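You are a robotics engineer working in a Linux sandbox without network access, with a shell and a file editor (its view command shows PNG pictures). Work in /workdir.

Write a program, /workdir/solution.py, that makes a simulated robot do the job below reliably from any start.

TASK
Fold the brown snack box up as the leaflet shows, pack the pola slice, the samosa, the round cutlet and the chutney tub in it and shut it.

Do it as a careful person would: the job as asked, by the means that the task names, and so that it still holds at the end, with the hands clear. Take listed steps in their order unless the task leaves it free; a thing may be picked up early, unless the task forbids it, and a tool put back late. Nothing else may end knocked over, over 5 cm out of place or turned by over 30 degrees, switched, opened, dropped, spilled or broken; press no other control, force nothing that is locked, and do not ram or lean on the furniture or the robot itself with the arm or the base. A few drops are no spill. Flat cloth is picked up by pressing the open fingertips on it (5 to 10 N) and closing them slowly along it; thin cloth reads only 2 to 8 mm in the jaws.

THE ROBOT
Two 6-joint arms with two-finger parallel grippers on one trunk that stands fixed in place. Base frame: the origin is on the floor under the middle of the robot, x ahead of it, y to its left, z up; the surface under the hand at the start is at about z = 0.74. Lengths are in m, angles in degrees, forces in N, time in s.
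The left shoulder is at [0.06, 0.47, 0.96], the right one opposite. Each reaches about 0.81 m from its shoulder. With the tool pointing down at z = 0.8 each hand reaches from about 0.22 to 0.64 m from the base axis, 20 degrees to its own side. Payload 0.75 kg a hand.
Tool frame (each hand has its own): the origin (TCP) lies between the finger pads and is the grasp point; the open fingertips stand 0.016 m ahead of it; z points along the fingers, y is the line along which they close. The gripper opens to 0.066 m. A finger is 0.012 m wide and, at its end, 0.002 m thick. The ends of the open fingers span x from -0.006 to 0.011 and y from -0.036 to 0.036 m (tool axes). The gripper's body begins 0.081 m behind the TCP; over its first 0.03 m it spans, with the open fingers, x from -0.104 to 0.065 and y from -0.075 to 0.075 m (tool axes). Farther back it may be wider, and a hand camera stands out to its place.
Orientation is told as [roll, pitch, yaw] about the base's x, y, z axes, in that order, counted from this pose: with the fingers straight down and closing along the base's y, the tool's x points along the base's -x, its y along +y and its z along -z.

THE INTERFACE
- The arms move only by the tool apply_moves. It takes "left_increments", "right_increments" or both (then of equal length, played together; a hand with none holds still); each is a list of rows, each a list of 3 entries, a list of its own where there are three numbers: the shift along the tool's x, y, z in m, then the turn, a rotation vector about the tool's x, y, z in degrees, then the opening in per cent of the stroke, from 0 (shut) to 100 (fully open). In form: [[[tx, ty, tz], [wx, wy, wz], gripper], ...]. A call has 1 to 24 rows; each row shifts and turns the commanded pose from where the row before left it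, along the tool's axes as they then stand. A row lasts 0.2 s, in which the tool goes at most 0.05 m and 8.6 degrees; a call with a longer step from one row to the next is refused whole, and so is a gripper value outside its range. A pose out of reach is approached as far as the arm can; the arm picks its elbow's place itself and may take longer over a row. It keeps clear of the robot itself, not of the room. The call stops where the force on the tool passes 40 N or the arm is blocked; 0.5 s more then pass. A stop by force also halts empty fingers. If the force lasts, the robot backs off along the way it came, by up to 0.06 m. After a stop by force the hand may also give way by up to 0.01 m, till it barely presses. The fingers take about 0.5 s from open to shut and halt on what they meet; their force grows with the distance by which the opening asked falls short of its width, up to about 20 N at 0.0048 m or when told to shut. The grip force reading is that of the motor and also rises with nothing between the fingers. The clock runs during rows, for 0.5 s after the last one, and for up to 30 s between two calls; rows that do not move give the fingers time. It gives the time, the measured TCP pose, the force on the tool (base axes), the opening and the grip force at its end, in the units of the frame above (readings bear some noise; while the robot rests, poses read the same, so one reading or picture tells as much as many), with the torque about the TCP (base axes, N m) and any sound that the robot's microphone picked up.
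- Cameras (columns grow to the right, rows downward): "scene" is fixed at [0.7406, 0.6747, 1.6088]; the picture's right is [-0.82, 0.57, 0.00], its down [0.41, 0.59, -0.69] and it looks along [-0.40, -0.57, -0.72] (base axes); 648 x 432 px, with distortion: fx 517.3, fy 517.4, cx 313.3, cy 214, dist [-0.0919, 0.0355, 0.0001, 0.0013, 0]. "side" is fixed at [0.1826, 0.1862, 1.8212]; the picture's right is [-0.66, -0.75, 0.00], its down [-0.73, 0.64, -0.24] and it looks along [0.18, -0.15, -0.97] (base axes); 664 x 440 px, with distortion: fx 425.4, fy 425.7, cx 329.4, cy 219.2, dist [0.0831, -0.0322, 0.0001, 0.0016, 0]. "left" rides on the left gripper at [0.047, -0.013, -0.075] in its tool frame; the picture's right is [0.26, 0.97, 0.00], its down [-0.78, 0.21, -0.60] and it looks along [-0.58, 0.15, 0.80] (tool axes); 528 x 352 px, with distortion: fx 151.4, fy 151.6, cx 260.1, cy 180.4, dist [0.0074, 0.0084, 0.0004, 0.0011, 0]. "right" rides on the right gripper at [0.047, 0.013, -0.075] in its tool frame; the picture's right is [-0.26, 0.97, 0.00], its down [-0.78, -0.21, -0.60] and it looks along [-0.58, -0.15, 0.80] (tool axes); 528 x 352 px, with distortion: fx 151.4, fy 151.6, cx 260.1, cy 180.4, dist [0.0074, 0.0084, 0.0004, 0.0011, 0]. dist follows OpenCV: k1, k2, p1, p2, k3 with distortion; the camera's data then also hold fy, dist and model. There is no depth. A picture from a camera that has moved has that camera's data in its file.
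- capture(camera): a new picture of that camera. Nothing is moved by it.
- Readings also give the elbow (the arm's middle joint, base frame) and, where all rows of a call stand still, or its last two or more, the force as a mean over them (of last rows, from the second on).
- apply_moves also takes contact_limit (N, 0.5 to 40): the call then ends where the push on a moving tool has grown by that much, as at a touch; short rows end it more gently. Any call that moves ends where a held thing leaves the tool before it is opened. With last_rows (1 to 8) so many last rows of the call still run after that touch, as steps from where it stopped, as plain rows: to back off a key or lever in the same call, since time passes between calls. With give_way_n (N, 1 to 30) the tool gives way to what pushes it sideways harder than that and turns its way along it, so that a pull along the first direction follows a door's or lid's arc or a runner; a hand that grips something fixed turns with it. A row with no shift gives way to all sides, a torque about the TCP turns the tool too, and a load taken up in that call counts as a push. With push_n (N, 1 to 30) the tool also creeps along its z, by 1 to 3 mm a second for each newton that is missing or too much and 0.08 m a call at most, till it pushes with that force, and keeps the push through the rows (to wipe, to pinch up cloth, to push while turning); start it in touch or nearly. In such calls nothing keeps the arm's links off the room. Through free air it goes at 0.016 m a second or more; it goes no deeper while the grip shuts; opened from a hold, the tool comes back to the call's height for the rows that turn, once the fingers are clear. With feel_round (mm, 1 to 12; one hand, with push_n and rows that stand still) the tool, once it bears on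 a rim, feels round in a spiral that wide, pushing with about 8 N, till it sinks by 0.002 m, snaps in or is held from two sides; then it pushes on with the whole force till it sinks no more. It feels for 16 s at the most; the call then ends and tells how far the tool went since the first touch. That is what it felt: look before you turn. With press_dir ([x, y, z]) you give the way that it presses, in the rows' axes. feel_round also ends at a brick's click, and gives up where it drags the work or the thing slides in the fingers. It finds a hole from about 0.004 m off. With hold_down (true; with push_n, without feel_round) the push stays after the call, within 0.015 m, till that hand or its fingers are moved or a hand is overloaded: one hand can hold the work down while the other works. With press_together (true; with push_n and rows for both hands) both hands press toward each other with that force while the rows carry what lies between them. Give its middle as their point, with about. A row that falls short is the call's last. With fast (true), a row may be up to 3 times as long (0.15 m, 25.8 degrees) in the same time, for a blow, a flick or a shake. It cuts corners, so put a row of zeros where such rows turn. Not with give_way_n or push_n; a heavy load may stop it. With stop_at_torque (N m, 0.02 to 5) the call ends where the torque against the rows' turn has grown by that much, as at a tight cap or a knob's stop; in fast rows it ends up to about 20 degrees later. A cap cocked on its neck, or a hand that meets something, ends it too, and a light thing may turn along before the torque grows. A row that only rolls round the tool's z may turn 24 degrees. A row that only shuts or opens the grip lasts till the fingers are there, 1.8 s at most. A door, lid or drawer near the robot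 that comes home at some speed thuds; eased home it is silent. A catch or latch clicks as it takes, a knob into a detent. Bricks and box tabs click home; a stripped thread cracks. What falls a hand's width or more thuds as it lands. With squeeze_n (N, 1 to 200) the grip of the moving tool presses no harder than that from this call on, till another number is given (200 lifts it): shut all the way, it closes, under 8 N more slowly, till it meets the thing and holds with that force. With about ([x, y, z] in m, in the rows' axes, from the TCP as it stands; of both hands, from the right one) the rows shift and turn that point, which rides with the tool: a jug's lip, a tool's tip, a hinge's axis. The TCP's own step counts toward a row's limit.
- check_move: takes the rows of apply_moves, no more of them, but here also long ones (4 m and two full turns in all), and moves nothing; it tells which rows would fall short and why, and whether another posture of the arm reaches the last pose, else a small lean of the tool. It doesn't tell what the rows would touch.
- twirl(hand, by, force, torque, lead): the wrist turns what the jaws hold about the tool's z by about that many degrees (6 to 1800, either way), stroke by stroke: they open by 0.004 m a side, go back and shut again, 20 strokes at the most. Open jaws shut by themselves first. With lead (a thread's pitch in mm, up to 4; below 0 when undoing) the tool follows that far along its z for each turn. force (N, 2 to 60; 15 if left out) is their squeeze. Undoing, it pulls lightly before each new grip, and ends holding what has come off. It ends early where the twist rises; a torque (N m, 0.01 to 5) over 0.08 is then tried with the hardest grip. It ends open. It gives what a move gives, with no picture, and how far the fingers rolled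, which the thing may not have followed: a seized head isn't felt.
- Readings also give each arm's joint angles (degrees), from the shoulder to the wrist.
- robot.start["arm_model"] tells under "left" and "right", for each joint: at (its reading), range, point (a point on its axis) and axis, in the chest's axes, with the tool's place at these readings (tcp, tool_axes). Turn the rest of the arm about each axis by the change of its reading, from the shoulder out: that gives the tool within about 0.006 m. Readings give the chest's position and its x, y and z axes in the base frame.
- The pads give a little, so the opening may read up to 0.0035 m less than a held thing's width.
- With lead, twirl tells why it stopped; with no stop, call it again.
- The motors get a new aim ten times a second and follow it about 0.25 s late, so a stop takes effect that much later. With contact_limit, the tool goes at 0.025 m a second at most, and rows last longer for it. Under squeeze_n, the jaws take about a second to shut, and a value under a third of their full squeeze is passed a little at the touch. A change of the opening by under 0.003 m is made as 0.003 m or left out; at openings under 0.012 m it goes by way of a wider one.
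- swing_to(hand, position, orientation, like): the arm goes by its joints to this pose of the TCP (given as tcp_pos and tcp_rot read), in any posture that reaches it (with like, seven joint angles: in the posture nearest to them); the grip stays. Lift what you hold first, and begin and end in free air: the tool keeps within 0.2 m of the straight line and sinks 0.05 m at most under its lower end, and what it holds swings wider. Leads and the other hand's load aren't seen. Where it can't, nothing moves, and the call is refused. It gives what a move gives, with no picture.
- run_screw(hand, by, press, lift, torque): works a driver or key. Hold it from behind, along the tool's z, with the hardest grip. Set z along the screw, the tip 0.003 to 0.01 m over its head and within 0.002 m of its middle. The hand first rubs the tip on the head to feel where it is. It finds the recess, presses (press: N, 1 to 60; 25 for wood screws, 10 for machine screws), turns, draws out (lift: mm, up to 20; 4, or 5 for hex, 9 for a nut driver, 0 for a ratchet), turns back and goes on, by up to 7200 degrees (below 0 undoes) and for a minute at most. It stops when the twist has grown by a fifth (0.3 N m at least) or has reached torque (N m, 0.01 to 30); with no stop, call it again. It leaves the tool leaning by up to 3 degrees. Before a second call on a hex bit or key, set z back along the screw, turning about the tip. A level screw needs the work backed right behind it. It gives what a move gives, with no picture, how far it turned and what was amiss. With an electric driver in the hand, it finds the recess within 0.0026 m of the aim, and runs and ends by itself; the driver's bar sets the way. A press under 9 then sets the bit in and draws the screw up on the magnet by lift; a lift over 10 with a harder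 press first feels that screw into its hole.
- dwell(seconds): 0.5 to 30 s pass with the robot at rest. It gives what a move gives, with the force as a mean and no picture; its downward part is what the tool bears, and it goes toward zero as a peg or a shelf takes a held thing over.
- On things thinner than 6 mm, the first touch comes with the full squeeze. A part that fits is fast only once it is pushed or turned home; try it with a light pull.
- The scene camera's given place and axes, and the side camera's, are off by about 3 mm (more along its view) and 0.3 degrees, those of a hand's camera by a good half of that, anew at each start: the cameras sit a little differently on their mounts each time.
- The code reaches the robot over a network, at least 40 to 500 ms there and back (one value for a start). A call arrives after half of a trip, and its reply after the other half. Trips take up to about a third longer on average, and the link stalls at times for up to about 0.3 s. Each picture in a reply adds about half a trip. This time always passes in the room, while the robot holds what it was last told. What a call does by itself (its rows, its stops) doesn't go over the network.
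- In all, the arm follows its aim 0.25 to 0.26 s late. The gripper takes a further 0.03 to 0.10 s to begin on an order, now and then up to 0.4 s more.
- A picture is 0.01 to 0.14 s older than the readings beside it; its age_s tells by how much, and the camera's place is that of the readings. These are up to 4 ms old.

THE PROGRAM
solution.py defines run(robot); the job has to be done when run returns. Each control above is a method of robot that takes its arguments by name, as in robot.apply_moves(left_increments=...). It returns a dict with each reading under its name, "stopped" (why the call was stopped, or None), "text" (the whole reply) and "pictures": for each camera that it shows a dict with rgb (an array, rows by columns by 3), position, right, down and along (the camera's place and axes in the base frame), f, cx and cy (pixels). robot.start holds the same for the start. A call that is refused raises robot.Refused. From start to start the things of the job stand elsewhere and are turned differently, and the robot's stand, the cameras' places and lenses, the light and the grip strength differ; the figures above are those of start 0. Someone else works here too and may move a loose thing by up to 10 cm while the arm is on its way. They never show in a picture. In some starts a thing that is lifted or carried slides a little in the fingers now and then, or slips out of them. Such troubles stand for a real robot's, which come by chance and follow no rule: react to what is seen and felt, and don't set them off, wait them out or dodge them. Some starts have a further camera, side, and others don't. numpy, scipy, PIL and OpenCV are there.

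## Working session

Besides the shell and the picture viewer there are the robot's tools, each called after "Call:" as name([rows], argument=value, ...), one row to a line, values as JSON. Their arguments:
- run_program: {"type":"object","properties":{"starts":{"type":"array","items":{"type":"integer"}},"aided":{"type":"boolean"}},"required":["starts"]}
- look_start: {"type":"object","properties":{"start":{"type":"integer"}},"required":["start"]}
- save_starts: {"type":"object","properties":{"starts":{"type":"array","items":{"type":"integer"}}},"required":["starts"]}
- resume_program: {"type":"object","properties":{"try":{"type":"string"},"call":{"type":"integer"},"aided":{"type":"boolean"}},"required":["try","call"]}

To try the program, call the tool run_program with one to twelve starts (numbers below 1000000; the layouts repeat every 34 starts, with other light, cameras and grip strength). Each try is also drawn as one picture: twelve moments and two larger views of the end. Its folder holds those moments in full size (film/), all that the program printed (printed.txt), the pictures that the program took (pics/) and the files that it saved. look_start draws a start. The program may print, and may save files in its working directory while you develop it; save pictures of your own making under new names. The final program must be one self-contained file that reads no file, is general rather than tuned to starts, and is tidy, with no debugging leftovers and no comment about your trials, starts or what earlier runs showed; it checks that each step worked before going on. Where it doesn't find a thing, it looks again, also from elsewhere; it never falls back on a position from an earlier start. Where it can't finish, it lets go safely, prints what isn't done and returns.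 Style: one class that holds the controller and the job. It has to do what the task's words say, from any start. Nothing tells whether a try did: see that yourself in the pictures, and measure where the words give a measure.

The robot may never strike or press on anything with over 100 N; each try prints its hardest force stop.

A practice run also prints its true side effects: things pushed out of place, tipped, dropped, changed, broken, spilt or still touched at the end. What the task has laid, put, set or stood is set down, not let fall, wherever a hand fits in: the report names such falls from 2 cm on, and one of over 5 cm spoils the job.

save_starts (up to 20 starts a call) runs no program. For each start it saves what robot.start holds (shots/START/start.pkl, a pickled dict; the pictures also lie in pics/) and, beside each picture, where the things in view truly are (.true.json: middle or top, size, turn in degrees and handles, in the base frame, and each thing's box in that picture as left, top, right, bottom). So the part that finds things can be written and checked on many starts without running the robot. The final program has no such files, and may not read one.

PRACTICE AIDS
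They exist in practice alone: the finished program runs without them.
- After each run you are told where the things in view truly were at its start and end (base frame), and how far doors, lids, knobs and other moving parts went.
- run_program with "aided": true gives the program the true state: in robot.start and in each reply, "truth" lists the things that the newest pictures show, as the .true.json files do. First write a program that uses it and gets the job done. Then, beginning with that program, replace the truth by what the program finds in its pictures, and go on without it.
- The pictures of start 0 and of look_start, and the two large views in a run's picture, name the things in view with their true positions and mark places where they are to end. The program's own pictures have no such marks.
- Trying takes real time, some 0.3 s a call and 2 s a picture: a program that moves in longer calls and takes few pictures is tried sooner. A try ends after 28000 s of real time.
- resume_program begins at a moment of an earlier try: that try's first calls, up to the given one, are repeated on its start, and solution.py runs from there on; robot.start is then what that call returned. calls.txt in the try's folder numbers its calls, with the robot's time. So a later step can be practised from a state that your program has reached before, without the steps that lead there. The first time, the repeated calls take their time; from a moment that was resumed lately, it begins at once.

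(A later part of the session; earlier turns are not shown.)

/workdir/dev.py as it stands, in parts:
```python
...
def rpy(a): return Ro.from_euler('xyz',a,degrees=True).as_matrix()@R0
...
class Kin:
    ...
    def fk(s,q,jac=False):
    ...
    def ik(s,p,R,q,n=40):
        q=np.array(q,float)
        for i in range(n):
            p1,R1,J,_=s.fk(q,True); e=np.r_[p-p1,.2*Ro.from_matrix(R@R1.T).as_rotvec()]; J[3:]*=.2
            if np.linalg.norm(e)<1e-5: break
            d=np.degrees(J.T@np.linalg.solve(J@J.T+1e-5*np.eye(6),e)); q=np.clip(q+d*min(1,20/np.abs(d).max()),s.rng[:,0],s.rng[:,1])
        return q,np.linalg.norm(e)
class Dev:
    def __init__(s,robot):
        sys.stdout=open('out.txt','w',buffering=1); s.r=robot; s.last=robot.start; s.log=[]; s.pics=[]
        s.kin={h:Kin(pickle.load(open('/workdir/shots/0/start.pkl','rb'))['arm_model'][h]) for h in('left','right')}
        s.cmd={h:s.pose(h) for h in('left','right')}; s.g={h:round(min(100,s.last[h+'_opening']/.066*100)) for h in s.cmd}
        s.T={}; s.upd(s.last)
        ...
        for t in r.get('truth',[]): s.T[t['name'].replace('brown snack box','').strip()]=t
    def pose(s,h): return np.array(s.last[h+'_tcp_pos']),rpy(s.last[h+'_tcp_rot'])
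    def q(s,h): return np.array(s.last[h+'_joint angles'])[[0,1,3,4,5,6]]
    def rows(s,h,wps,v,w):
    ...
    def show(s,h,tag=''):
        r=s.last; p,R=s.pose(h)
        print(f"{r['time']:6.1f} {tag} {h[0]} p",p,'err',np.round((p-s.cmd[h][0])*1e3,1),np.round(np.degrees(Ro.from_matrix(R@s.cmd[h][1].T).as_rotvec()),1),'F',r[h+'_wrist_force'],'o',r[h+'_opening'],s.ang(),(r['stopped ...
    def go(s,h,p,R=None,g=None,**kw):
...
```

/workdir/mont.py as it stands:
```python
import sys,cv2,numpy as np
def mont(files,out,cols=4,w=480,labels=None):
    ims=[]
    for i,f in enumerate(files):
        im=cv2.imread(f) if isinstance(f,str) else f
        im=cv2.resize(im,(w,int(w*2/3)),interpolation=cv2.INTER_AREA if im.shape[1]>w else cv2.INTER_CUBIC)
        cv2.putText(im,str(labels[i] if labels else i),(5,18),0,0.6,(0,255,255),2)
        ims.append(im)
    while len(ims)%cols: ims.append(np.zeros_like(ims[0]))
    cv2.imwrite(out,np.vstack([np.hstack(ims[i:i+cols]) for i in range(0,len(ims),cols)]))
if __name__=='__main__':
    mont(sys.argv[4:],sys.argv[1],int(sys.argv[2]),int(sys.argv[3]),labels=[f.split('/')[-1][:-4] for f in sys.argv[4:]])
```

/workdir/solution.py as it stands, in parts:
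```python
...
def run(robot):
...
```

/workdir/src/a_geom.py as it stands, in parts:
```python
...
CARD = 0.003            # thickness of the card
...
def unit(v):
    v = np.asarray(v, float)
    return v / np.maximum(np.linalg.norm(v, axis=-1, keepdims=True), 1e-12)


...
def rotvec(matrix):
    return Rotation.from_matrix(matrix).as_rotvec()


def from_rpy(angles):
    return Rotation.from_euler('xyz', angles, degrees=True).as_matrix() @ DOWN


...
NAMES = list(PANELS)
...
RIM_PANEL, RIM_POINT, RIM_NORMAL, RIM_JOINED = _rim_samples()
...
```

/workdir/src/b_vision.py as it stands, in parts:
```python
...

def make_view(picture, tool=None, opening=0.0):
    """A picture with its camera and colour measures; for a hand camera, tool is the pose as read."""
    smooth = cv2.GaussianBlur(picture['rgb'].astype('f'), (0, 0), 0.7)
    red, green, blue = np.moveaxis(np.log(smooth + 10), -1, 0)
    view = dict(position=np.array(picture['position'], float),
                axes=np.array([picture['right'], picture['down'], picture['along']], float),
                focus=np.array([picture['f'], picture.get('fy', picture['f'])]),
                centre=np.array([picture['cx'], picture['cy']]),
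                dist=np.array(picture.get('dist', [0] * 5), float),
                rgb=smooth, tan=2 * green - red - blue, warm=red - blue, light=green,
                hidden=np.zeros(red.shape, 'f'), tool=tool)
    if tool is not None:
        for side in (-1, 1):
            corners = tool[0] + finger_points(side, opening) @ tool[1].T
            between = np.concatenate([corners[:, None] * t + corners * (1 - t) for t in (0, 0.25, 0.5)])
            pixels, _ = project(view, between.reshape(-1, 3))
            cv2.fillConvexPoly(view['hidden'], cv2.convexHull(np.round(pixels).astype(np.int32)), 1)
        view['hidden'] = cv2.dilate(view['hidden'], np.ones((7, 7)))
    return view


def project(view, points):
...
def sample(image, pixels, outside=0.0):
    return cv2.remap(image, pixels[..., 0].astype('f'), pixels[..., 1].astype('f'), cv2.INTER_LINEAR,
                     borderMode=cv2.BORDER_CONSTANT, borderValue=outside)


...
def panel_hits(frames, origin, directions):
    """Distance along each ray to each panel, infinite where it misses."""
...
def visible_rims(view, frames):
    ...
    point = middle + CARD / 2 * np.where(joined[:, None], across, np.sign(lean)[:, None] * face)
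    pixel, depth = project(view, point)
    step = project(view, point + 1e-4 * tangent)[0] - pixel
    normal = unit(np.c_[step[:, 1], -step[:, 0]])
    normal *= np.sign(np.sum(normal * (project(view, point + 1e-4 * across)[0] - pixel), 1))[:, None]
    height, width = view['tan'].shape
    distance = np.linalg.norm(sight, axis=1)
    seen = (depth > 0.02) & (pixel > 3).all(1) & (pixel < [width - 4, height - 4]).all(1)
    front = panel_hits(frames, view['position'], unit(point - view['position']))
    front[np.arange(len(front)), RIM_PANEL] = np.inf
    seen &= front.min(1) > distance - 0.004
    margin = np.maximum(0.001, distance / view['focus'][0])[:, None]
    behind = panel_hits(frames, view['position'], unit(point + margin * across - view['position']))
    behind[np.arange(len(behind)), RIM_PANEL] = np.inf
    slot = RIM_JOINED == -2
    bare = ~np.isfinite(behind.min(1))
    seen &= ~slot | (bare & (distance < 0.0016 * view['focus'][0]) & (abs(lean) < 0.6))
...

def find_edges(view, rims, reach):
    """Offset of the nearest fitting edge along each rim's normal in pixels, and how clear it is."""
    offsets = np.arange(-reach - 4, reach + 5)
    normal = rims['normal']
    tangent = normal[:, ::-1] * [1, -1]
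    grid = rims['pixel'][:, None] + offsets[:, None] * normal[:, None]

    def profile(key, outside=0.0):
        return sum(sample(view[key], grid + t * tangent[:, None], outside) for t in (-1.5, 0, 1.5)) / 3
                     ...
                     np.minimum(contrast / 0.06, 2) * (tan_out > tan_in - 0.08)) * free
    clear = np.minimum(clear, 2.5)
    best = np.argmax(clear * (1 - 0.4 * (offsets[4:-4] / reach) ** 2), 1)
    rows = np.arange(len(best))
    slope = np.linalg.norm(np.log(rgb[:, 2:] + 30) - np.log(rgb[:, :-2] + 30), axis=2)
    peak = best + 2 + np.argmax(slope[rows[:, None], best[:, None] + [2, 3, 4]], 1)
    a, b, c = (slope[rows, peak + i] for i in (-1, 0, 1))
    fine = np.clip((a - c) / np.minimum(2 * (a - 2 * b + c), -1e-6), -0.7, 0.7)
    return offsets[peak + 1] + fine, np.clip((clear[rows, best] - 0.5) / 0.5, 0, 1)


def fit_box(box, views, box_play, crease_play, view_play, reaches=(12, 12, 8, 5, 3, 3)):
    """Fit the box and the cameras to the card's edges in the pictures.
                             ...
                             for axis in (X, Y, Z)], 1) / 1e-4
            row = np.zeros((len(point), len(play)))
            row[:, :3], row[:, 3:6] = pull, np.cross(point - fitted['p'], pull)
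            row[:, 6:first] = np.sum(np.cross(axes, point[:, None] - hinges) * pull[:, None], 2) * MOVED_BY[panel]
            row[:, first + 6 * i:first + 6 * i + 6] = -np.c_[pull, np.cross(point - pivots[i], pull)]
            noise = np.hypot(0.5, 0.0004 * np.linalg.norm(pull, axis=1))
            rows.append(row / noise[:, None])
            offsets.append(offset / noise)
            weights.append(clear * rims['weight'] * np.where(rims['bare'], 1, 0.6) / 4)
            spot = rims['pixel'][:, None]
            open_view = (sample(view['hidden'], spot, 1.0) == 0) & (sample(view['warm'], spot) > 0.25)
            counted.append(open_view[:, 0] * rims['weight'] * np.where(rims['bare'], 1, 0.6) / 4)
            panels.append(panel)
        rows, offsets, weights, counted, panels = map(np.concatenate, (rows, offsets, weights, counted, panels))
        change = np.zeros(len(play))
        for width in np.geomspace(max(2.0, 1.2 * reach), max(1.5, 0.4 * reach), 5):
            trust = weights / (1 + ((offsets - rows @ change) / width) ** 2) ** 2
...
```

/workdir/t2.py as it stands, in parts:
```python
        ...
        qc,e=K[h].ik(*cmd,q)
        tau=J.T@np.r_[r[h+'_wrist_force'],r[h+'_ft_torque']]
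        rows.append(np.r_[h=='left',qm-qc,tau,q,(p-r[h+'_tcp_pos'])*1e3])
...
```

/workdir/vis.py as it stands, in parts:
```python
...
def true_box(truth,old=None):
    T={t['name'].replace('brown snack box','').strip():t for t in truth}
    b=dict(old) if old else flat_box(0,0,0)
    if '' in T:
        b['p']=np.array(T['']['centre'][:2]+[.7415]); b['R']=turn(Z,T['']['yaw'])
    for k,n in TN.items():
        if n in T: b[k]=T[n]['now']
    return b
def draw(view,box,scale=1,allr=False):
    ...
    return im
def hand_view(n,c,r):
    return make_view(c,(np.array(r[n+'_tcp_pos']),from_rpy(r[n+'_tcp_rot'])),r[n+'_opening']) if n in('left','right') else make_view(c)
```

View /workdir/v/a.png

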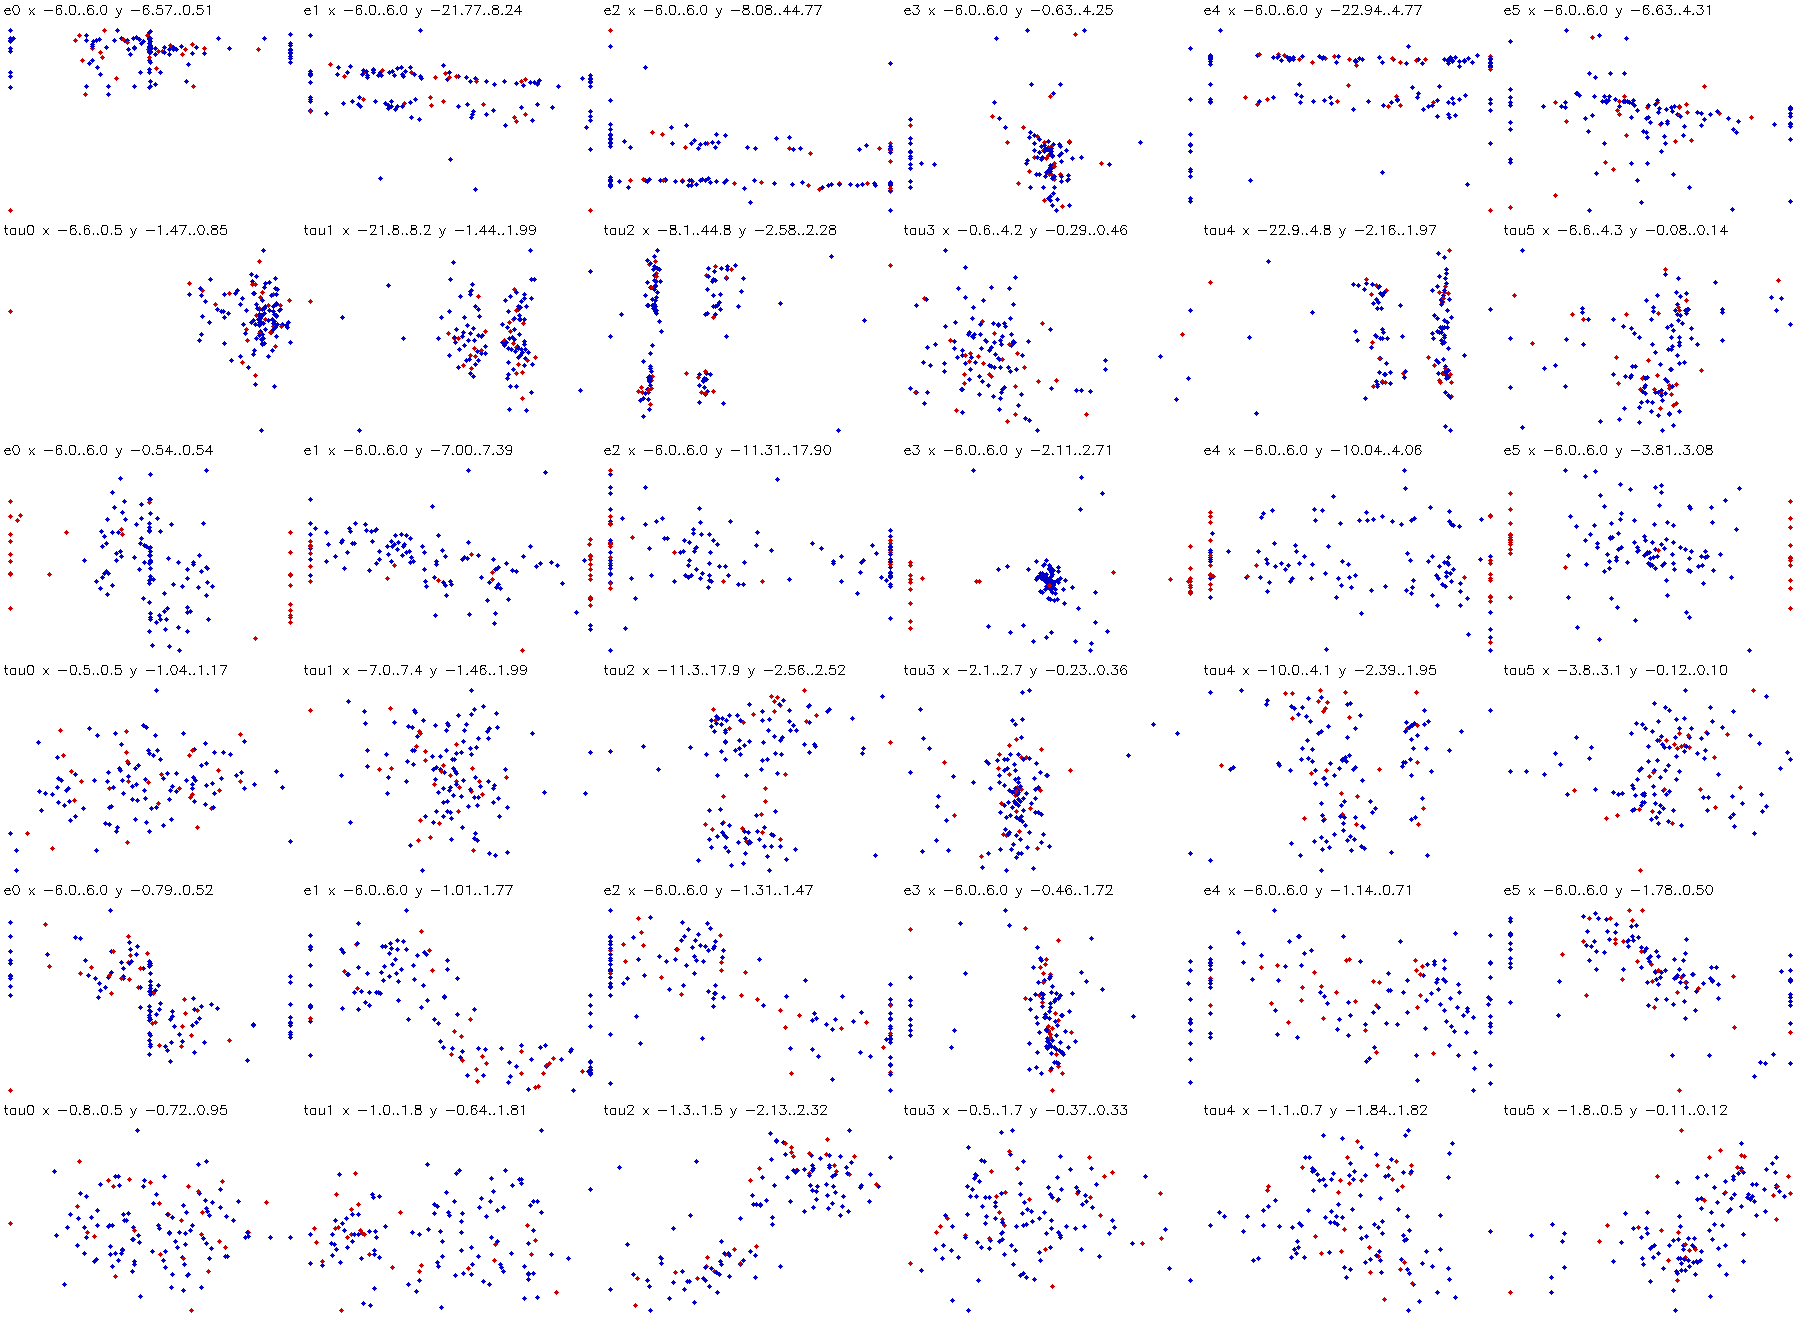

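```bash
cd /workdir; cat > t6.py <<'E'
from dev import *
from scipy.optimize import least_squares
K={h:Kin(pickle.load(open('shots/0/start.pkl','rb'))['arm_model'][h]) for h in('left','right')}
np.set_printoptions(precision=3)
def plot(xs,ys,W=300,H=220,t=''):
    im=np.full((H,W,3),255,'u1'); x0,x1,y0,y1=xs.min(),xs.max(),ys.min(),ys.max()
    for i,(x,y) in enumerate(zip(xs,ys)): cv2.circle(im,(int(10+(x-x0)/(x1-x0)*(W-20)),int(H-10-(y-y0)/(y1-y0)*(H-40))),2,(0,0,200) if i%5==4 else (200,0,0),-1)
    cv2.putText(im,f'{t} x {x0:.1f}..{x1:.1f} y {y0:.2f}..{y1:.2f}',(3,14),0,.45,(0,0,0)); return im
ims=[]
log,pics=pickle.load(open(f'runs/008_start6/log.pkl','rb'))
st=pickle.load(open('shots/6/start.pkl','rb'))
for H in K:
    A=[];prev=None;M=[];G=[]
    p0=np.array(st[H+'_tcp_pos']); print(H,p0,st[H+'_tcp_rot'])
    for h,cmd,r in log:
        if h!=H: continue
        q=np.array(r[h+'_joint angles'])[[0,1,3,4,5,6]]
        p,R,J,P=K[h].fk(q,True)
        qm,_=K[h].ik(np.array(r[h+'_tcp_pos']),rpy(r[h+'_tcp_rot']),q)
        qc,e=K[h].ik(*cmd,q)
        tau=J.T@np.r_[r[h+'_wrist_force'],r[h+'_ft_torque']]
        if prev is not None:
            A.append(np.r_[qm-qc,tau,qc-prev,q]); T=np.eye(6); T[:3,3:]=np.cross(np.eye(3),cmd[0]-p0).T*1; M.append(np.degrees(np.linalg.solve(J,T)))
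            ax=J[3:].T; com=[(P[2]+P[1])/2,(P[3]+P[2])/2,P[4],P[4]+.11*R[:,2]-.02*R[:,0]]; ms=[.9,.8,.5,.9]
            G.append([sum(m*np.cross(c-P[j],-9.8*Z)@ax[j] for k,(m,c) in enumerate(zip(ms,com)) if k>=min(j-1,3) ) if j else 0 for j in range(6)])
        prev=qc
    A=np.array(A);M=np.array(M);G=np.array(G); S=np.tanh(A[:,12:18]/.7); ok=abs(A[:,12:18])>1.2
    def res(x): return ((A[:,:6]-M@x[:6]+S*x[6:12]-G*x[12:18]-x[18:24]*0)*ok).ravel()
    f=least_squares(res,np.zeros(24),loss='soft_l1',f_scale=.2); x=f.x
    print('off',x[:3]*1e3,np.degrees(x[3:6]),'\nfric',x[6:12],'\ngrav',x[12:18],'\nres',np.sqrt((f.fun.reshape(-1,6)**2).sum(0)/ok.sum(0)))
    E=A[:,:6]-M@x[:6]
    ims.append(np.hstack([plot(np.clip(A[:,12+j],-6,6),E[:,j]-G[:,j]*x[12+j],t=f'e{j}') for j in range(6)]))
    ims.append(np.hstack([plot(G[:,j]+1e-6*A[:,18+j],E[:,j]+S[:,j]*x[6+j],t=f'grav{j}') for j in range(6)]))
    ims.append(np.hstack([plot(E[:,j],A[:,6+j],t=f'tau{j}') for j in range(6)]))
cv2.imwrite('v/a.png',np.vstack(ims))
E
python3 t6.py
```

```text
left [0.352 0.022 1.005] [1.2, 0.8, -0.3]
off [ 1.056 -0.124 10.618] [-1.174 -0.756  0.073] 
fric [0.207 0.783 0.586 0.176 0.196 0.372] 
grav [-0.705  0.096  0.121  0.065  0.005  0.071] 
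res [0.149 0.306 0.379 0.194 0.261 0.174]
right [ 0.373 -0.449  1.046] [-0.1, 1.0, 0.1]
off [-0.527 -0.188  5.053] [ 0.414 -1.194 -0.208] 
fric [0.255 0.822 0.492 0.258 0.222 0.414] 
grav [-0.002  0.141  0.111  0.517  0.04   2.373] 
res [0.15  0.219 0.383 0.292 0.283 0.236]
```

View /workdir/v/a.png

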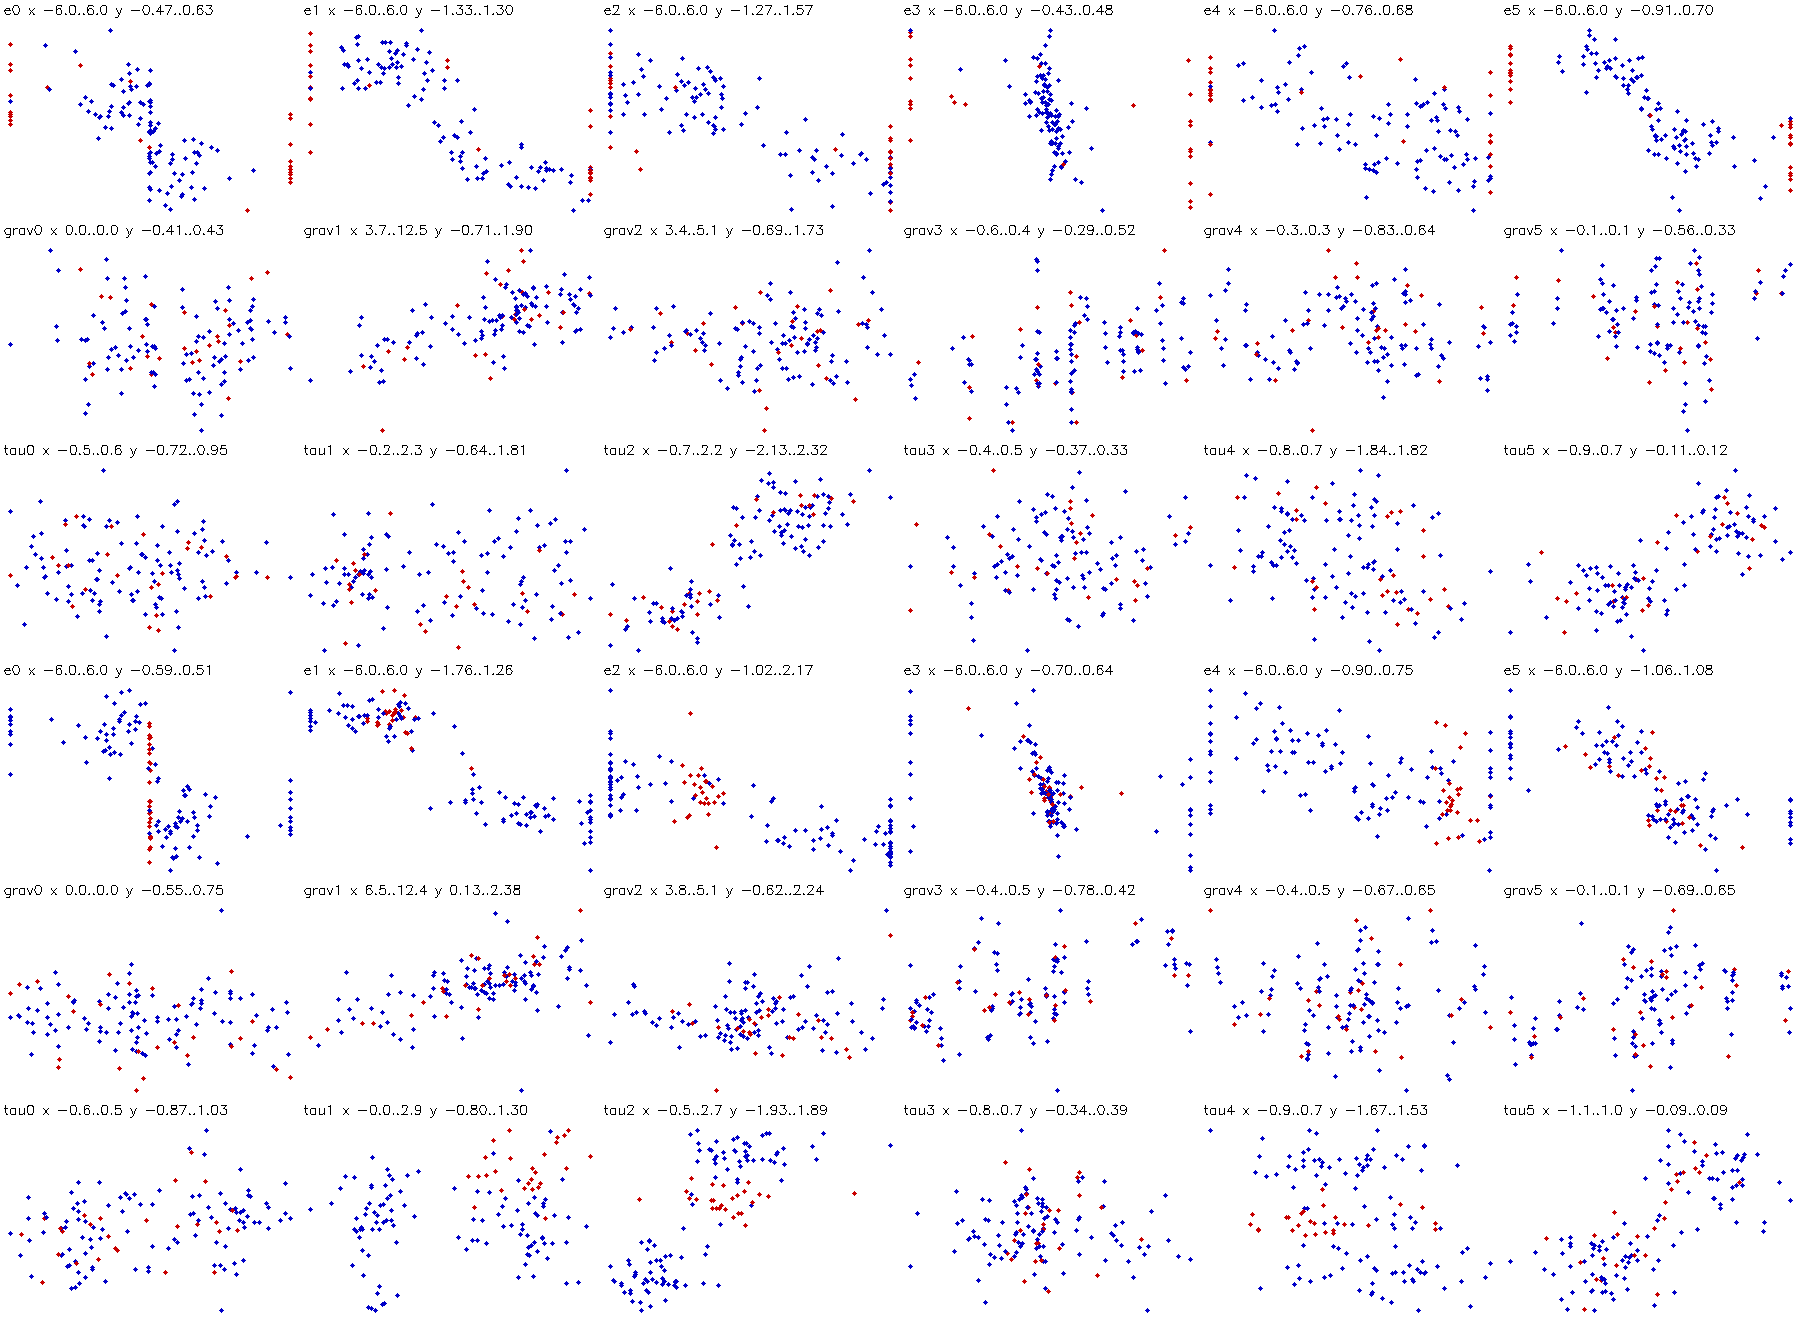

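```bash
cd /workdir; python3 - <<'E'
s=open('src/b_vision.py').read()
s=s.replace('''def make_view(picture, tool=None, opening=0.0):
    """A picture with its camera and colour measures; for a hand camera, tool is the pose as read."""
''','''def camera_pose(picture):
    u, _, v = np.linalg.svd(np.array([picture['right'], picture['down'], picture['along']], float))
    return np.array(picture['position'], float), u @ v


def make_view(picture, mount=None, opening=0.0):
    """A picture with its camera and colour measures; mount is a hand camera's pose in the tool frame."""
    position, axes = camera_pose(picture)
    tool = None if mount is None else (position - axes.T @ mount[1] @ mount[0], axes.T @ mount[1])
''')
s=s.replace('''    view = dict(position=np.array(picture['position'], float),
                axes=np.array([picture['right'], picture['down'], picture['along']], float),
''','''    view = dict(position=position, axes=axes,
''')
a=s.index("    front = panel_hits(frames, view['position'], unit(point"); b=s.index("def find_edges")
s=s[:a]+'''    everyone = np.arange(len(point))
    front = panel_hits(frames, view['position'], unit(point - view['position']))
    front[everyone, RIM_PANEL] = np.inf
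    front[everyone[joined], RIM_JOINED[joined]] = np.inf
    seen &= front.min(1) > distance - 0.004
    margin = np.maximum(0.001, distance / view['focus'][0])[:, None]
    behind = panel_hits(frames, view['position'], unit(point + margin * across - view['position']))
    behind[everyone, RIM_PANEL] = np.inf
    bare = ~np.isfinite(behind.min(1))
    over = ~bare & (abs(np.sum(unit(sight) * np.array([frames[n][0][:, 2] for n in NAMES])[behind.argmin(1)], 1))
                    * (behind.min(1) - distance).clip(0, 1) > 0.008)
    other = np.array([frames[name][0][:, 2] for name in NAMES])[np.maximum(RIM_JOINED, 0)]
    facing = np.sum(face * unit(sight), 1)
    skyline = facing * np.sum(other * sight, 1) < 0
    close = distance < 0.0016 * view['focus'][0]
    edge = np.where(joined, skyline & (RIM_JOINED > RIM_PANEL), (RIM_JOINED == -1) | (close & (abs(lean) < 0.7)))
    edge &= seen & (bare | over)
    level = joined & seen & (RIM_JOINED > RIM_PANEL) & (np.sum(face * other, 1) > 0.97) & (facing < -0.25) & close
    point = np.where(level[:, None], middle + CARD / 2 * face, point)
    keep = np.flatnonzero(edge | level)
    pixel = project(view, point[keep])[0]
    scale = np.sum((project(view, (point + 1e-4 * outward)[keep])[0] - pixel) * normal[keep], 1) / 0.1
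    spacing = 0.006 * np.linalg.norm(step, axis=1) / 1e-4
    weight = np.clip(spacing / 4, 0.15, 1.5) * np.where(level, 0.4, np.where(bare, 1, 0.6))
    return dict(index=keep, point=point[keep], pixel=pixel, normal=normal[keep], bare=bare[keep],
                crease=level[keep], scale=abs(scale), weight=weight[keep])


def find_creases(view, rims, reach):
    """Offset of the dark line of each flat crease along its normal in pixels, and how clear it is."""
    step = np.maximum(rims['scale'], 0.7)[:, None]
    offsets = np.arange(-10, 11)
    normal = rims['normal']
    tangent = normal[:, ::-1] * [1, -1] * step
    grid = rims['pixel'][:, None] + (offsets * step)[..., None] * normal[:, None]
    light = sum(sample(view['light'], grid + t * tangent[:, None]) for t in (-3, -1.5, 0, 1.5, 3)) / 5
    light = (light[:, :-2] + light[:, 1:-1] + light[:, 2:]) / 3
    blocked = ((sample(view['hidden'], grid, 1.0) > 0) | (sample(view['warm'], grid) < 0.3)).any(1)
    dip = (light[:, :-8] + light[:, 8:]) / 2 - light[:, 4:-4]
    depth = np.minimum(light[:, :-8], light[:, 8:]) - light[:, 4:-4]
    best = 1 + np.argmax(dip[:, 1:-1], 1)
    rows = np.arange(len(best))
    a, b, c = (dip[rows, best + i] for i in (-1, 0, 1))
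    offset = (best - 5 + np.clip((a - c) / np.minimum(2 * (a - 2 * b + c), -1e-6), -0.7, 0.7)) * step[:, 0]
    return offset, np.clip(depth[rows, best] / 0.015 - 1, 0, 1) * ~blocked * (b < 0.15) * (reach <= 8)


'''+s[b:]
s=s.replace("    return offsets[peak + 1] + fine, np.clip((clear[rows, best] - 0.5) / 0.5, 0, 1)\n",
"""    edges = offsets[peak + 1] + fine, np.clip((clear[rows, best] - 0.5) / 0.5, 0, 1)
    return np.where(rims['crease'], find_creases(view, rims, reach), edges)
""")
s=s.replace(" * np.where(rims['bare'], 1, 0.6) / 4"," / 4")
open('src/b_vision.py','w').write(s)
s=open('vis.py').read()
a=s.index('def hand_view')
s=s[:a]+'''def mounts(st):
    m={}
    for h in('left','right'):
        p,A=camera_pose(st['pictures'][h]); R=from_rpy(st[h+'_tcp_rot']); m[h]=(R.T@(p-np.array(st[h+'_tcp_pos'])),A@R)
    return m
def start_of(run): return pickle.load(open(f"/workdir/shots/{run.split('start')[1]}/start.pkl",'rb'))
def hand_view(n,c,r,M):
    return make_view(c,M[n],r[n+'_opening']) if n in M else make_view(c)
'''
open('vis.py','w').write(s)
E
cat > t5.py <<'E'
from vis import *
out=[];D=[]
for run in('008_start1','008_start6'):
  log,pics=pickle.load(open(f'runs/{run}/log.pkl','rb')); M=mounts(start_of(run)); print(M['left'][0],M['right'][0])
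  box=None
  for n,c,r,tr in pics:
    box=true_box(tr,box); v=hand_view(n,c,r,M)
    if not v['tool']: continue
    b,(w,),sup,cov=fit_box(box,[v],np.zeros(6),{},[[.008]*3+[.07]*3],reaches=(25,25,25,16,16,12,8,5,3,3))
    s=np.sum(list(sup.values()),0)
    e=np.r_[w['tool'][0]-v['tool'][0],rotvec(w['tool'][1]@v['tool'][1].T)]
    D.append((run,n,r,e,cov[-6:,-6:],s))
    if len(D)%3==0: print(n,v['tool'][0],'d',np.round(e*([1e3]*3+[57]*3),1),s.round(),np.round(np.sqrt(np.diag(cov))[-6:]*([1e3]*3+[57]*3),1))
    out.append(draw(w,b))
mont(out[::9],'v/a.png',4,480)
pickle.dump(D,open('D.pkl','wb'))
E
python3 t5.py
```

```text
[ 0.0476 -0.0125 -0.0753] [ 0.0472  0.0128 -0.0755]
left [0.4379 0.328  0.8657] d [-3.4  3.5 -2.6  2.  -2.  -3.5] [107. 142.] [1.2 1.  0.7 0.1 0.3 0.2]
left [0.4888 0.1522 0.8909] d [-2.9 -5.   3.3  2.7 -2.  -2.7] [ 66. 102.] [3.1 1.6 1.3 0.4 0.8 0.3]
left [0.5073 0.0896 0.8832] d [-0.  -4.4  1.2  1.4 -1.9 -2.8] [150. 209.] [1.1 0.7 0.5 0.2 0.3 0.1]
left [0.408  0.3834 0.858 ] d [-3.8 -5.2  1.3  2.7 -1.6 -4.2] [143. 186.] [0.4 0.9 0.4 0.3 0.2 0.1]
left [0.5326 0.1394 0.8255] d [-0.3 -2.9  5.2  1.5 -1.6 -3. ] [166. 234.] [0.5 0.5 0.5 0.1 0.2 0.1]
left [0.4031 0.2434 0.8682] d [ 0.2 -2.2  1.4  1.1 -1.4 -3.8] [130. 167.] [0.7 0.7 0.9 0.2 0.3 0.1]
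left [0.4471 0.099  0.8225] d [-3.1 -1.8 -0.3  1.4 -2.7 -3.2] [100. 126.] [0.9 0.6 0.3 0.2 0.2 0.2]
left [0.4889 0.2234 0.8467] d [ 0.3 -4.   5.2  1.4 -0.7 -3.9] [123. 181.] [1.1 0.4 0.3 0.1 0.3 0.1]
right [ 0.3368 -0.0625  0.8793] d [ 4.8 -3.2  1.8  1.9  3.7 -4.2] [152. 184.] [0.9 0.4 0.9 0.1 0.3 0.1]
right [ 0.3664 -0.0557  0.8334] d [ 2.  -8.4 -6.9  1.7  2.5 -4. ] [107. 164.] [1.  0.5 0.8 0.2 0.4 0.1]
right [ 0.5174 -0.1028  0.8328] d [ 2.4 -1.9 -0.3  3.4  3.  -3.2] [ 82. 125.] [0.6 0.4 1.4 0.1 0.3 0.2]
right [ 0.5101 -0.1006  0.8175] d [10.5 -3.2  5.5  3.6  3.5 -4.1] [120. 163.] [0.5 0.3 0.6 0.1 0.2 0.1]
right [ 0.4496 -0.0678  0.8594] d [ 6.7 -4.5  4.7  2.4  3.4 -3.1] [169. 246.] [1.2 0.3 0.4 0.1 0.3 0.1]
right [ 0.5035 -0.0552  0.8115] d [ 4.1 -4.6 -1.2  2.9  3.2 -3.5] [129. 192.] [0.7 0.2 0.7 0.1 0.3 0.1]
right [ 0.4265 -0.0149  0.8286] d [ 3.4 -4.  -0.5  2.3  3.5 -3.4] [162. 255.] [0.7 0.2 0.3 0.1 0.2 0.1]
right [ 0.4401 -0.0186  0.8393] d [ 3.1 -8.1 -1.8  2.   3.2 -3. ] [105. 140.] [1.2 1.1 0.7 0.6 0.4 0.2]
right [ 0.3273 -0.0916  0.8128] d [ 1.6 -6.6 -3.   1.5  2.7 -4.9] [117. 168.] [0.5 0.4 0.8 0.1 0.2 0.1]
[ 0.0476 -0.0129 -0.0749] [ 0.0477  0.0128 -0.0758]
left [0.3174 0.1104 0.9001] d [ -7.4 -11.    0.1  -3.7  -0.4  -0.4] [196. 208.] [0.8 0.6 0.6 0.1 0.2 0.1]
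left [0.4483 0.1622 0.8341] d [ -0.9 -11.9   2.   -2.4  -1.3   0.6] [106. 143.] [1.3 0.5 0.9 0.3 0.6 0.2]
left [0.3417 0.0542 0.8206] d [ -5.6 -11.1   3.5  -3.2  -1.4   0.8] [131. 154.] [0.9 0.5 0.4 0.1 0.3 0.2]
left [0.3917 0.2998 0.8406] d [-0.2 -7.7  4.1 -2.9 -2.1  0.1] [123. 138.] [0.9 0.5 0.4 0.1 0.3 0.1]
left [0.4301 0.1701 0.8894] d [-0.9 -6.7  2.4 -3.1 -2.   0.3] [117. 154.] [1.6 0.5 0.9 0.1 0.4 0.1]
left [0.4443 0.2704 0.8748] d [ 2.5 -5.8  2.2 -2.4 -2.4  0.5] [131. 157.] [1.1 0.4 0.6 0.1 0.3 0.1]
left [0.3976 0.2309 0.8353] d [ 1.8 -5.8 -1.9 -1.4 -2.2  1.1] [173. 228.] [0.8 0.7 0.3 0.2 0.3 0.1]
left [0.3189 0.3096 0.875 ] d [ -1.5 -10.3   2.5  -3.2  -1.6  -0.1] [105. 115.] [1.1 1.4 1.3 0.3 0.5 0.2]
left [0.3471 0.0773 0.8808] d [-4.2 -8.7  3.  -2.9 -2.   1.4] [128. 164.] [1.5 0.6 0.4 0.2 0.4 0.1]
right [ 0.4357 -0.0443  0.8755] d [-1.  -0.1 -0.7  0.1  0.1  0.3] [106. 153.] [1.3 0.6 1.2 0.2 0.5 0.1]
right [ 0.3749 -0.1264  0.8739] d [-0.7  1.2  0.4  0.   0.2  0.7] [72. 89.] [2.9 2.7 1.2 1.2 0.9 0.4]
right [ 0.2679 -0.135   0.8195] d [-1.6  1.5  1.   0.4  0.3  0.3] [177. 261.] [0.6 0.2 0.5 0.1 0.2 0.1]
right [ 0.4157 -0.1464  0.8341] d [-0.8  2.1  0.7 -0.4 -0.   0.3] [ 87. 125.] [1.7 1.9 1.  1.1 0.8 0.3]
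right [ 0.3359 -0.0182  0.8383] d [-0.6  0.4  1.2  0.1  0.2  0.3] [101. 121.] [1.  0.5 0.4 0.1 0.3 0.2]
right [ 0.2269 -0.157   0.886 ] d [ 0.6  2.9  0.1 -0.1 -0.1  0.4] [105. 135.] [1.1 2.4 1.6 0.9 0.4 0.1]
right [ 0.428  -0.0362  0.8466] d [-0.3  0.4  0.4  0.4  0.2  0.3] [103. 135.] [1.7 0.5 1.4 0.2 1.  0.2]
right [ 0.3995 -0.0719  0.8237] d [ 2.   0.3  0.2  0.2  0.9 -0. ] [ 86. 143.] [1.8 0.7 1.3 0.5 0.7 0.4]
```

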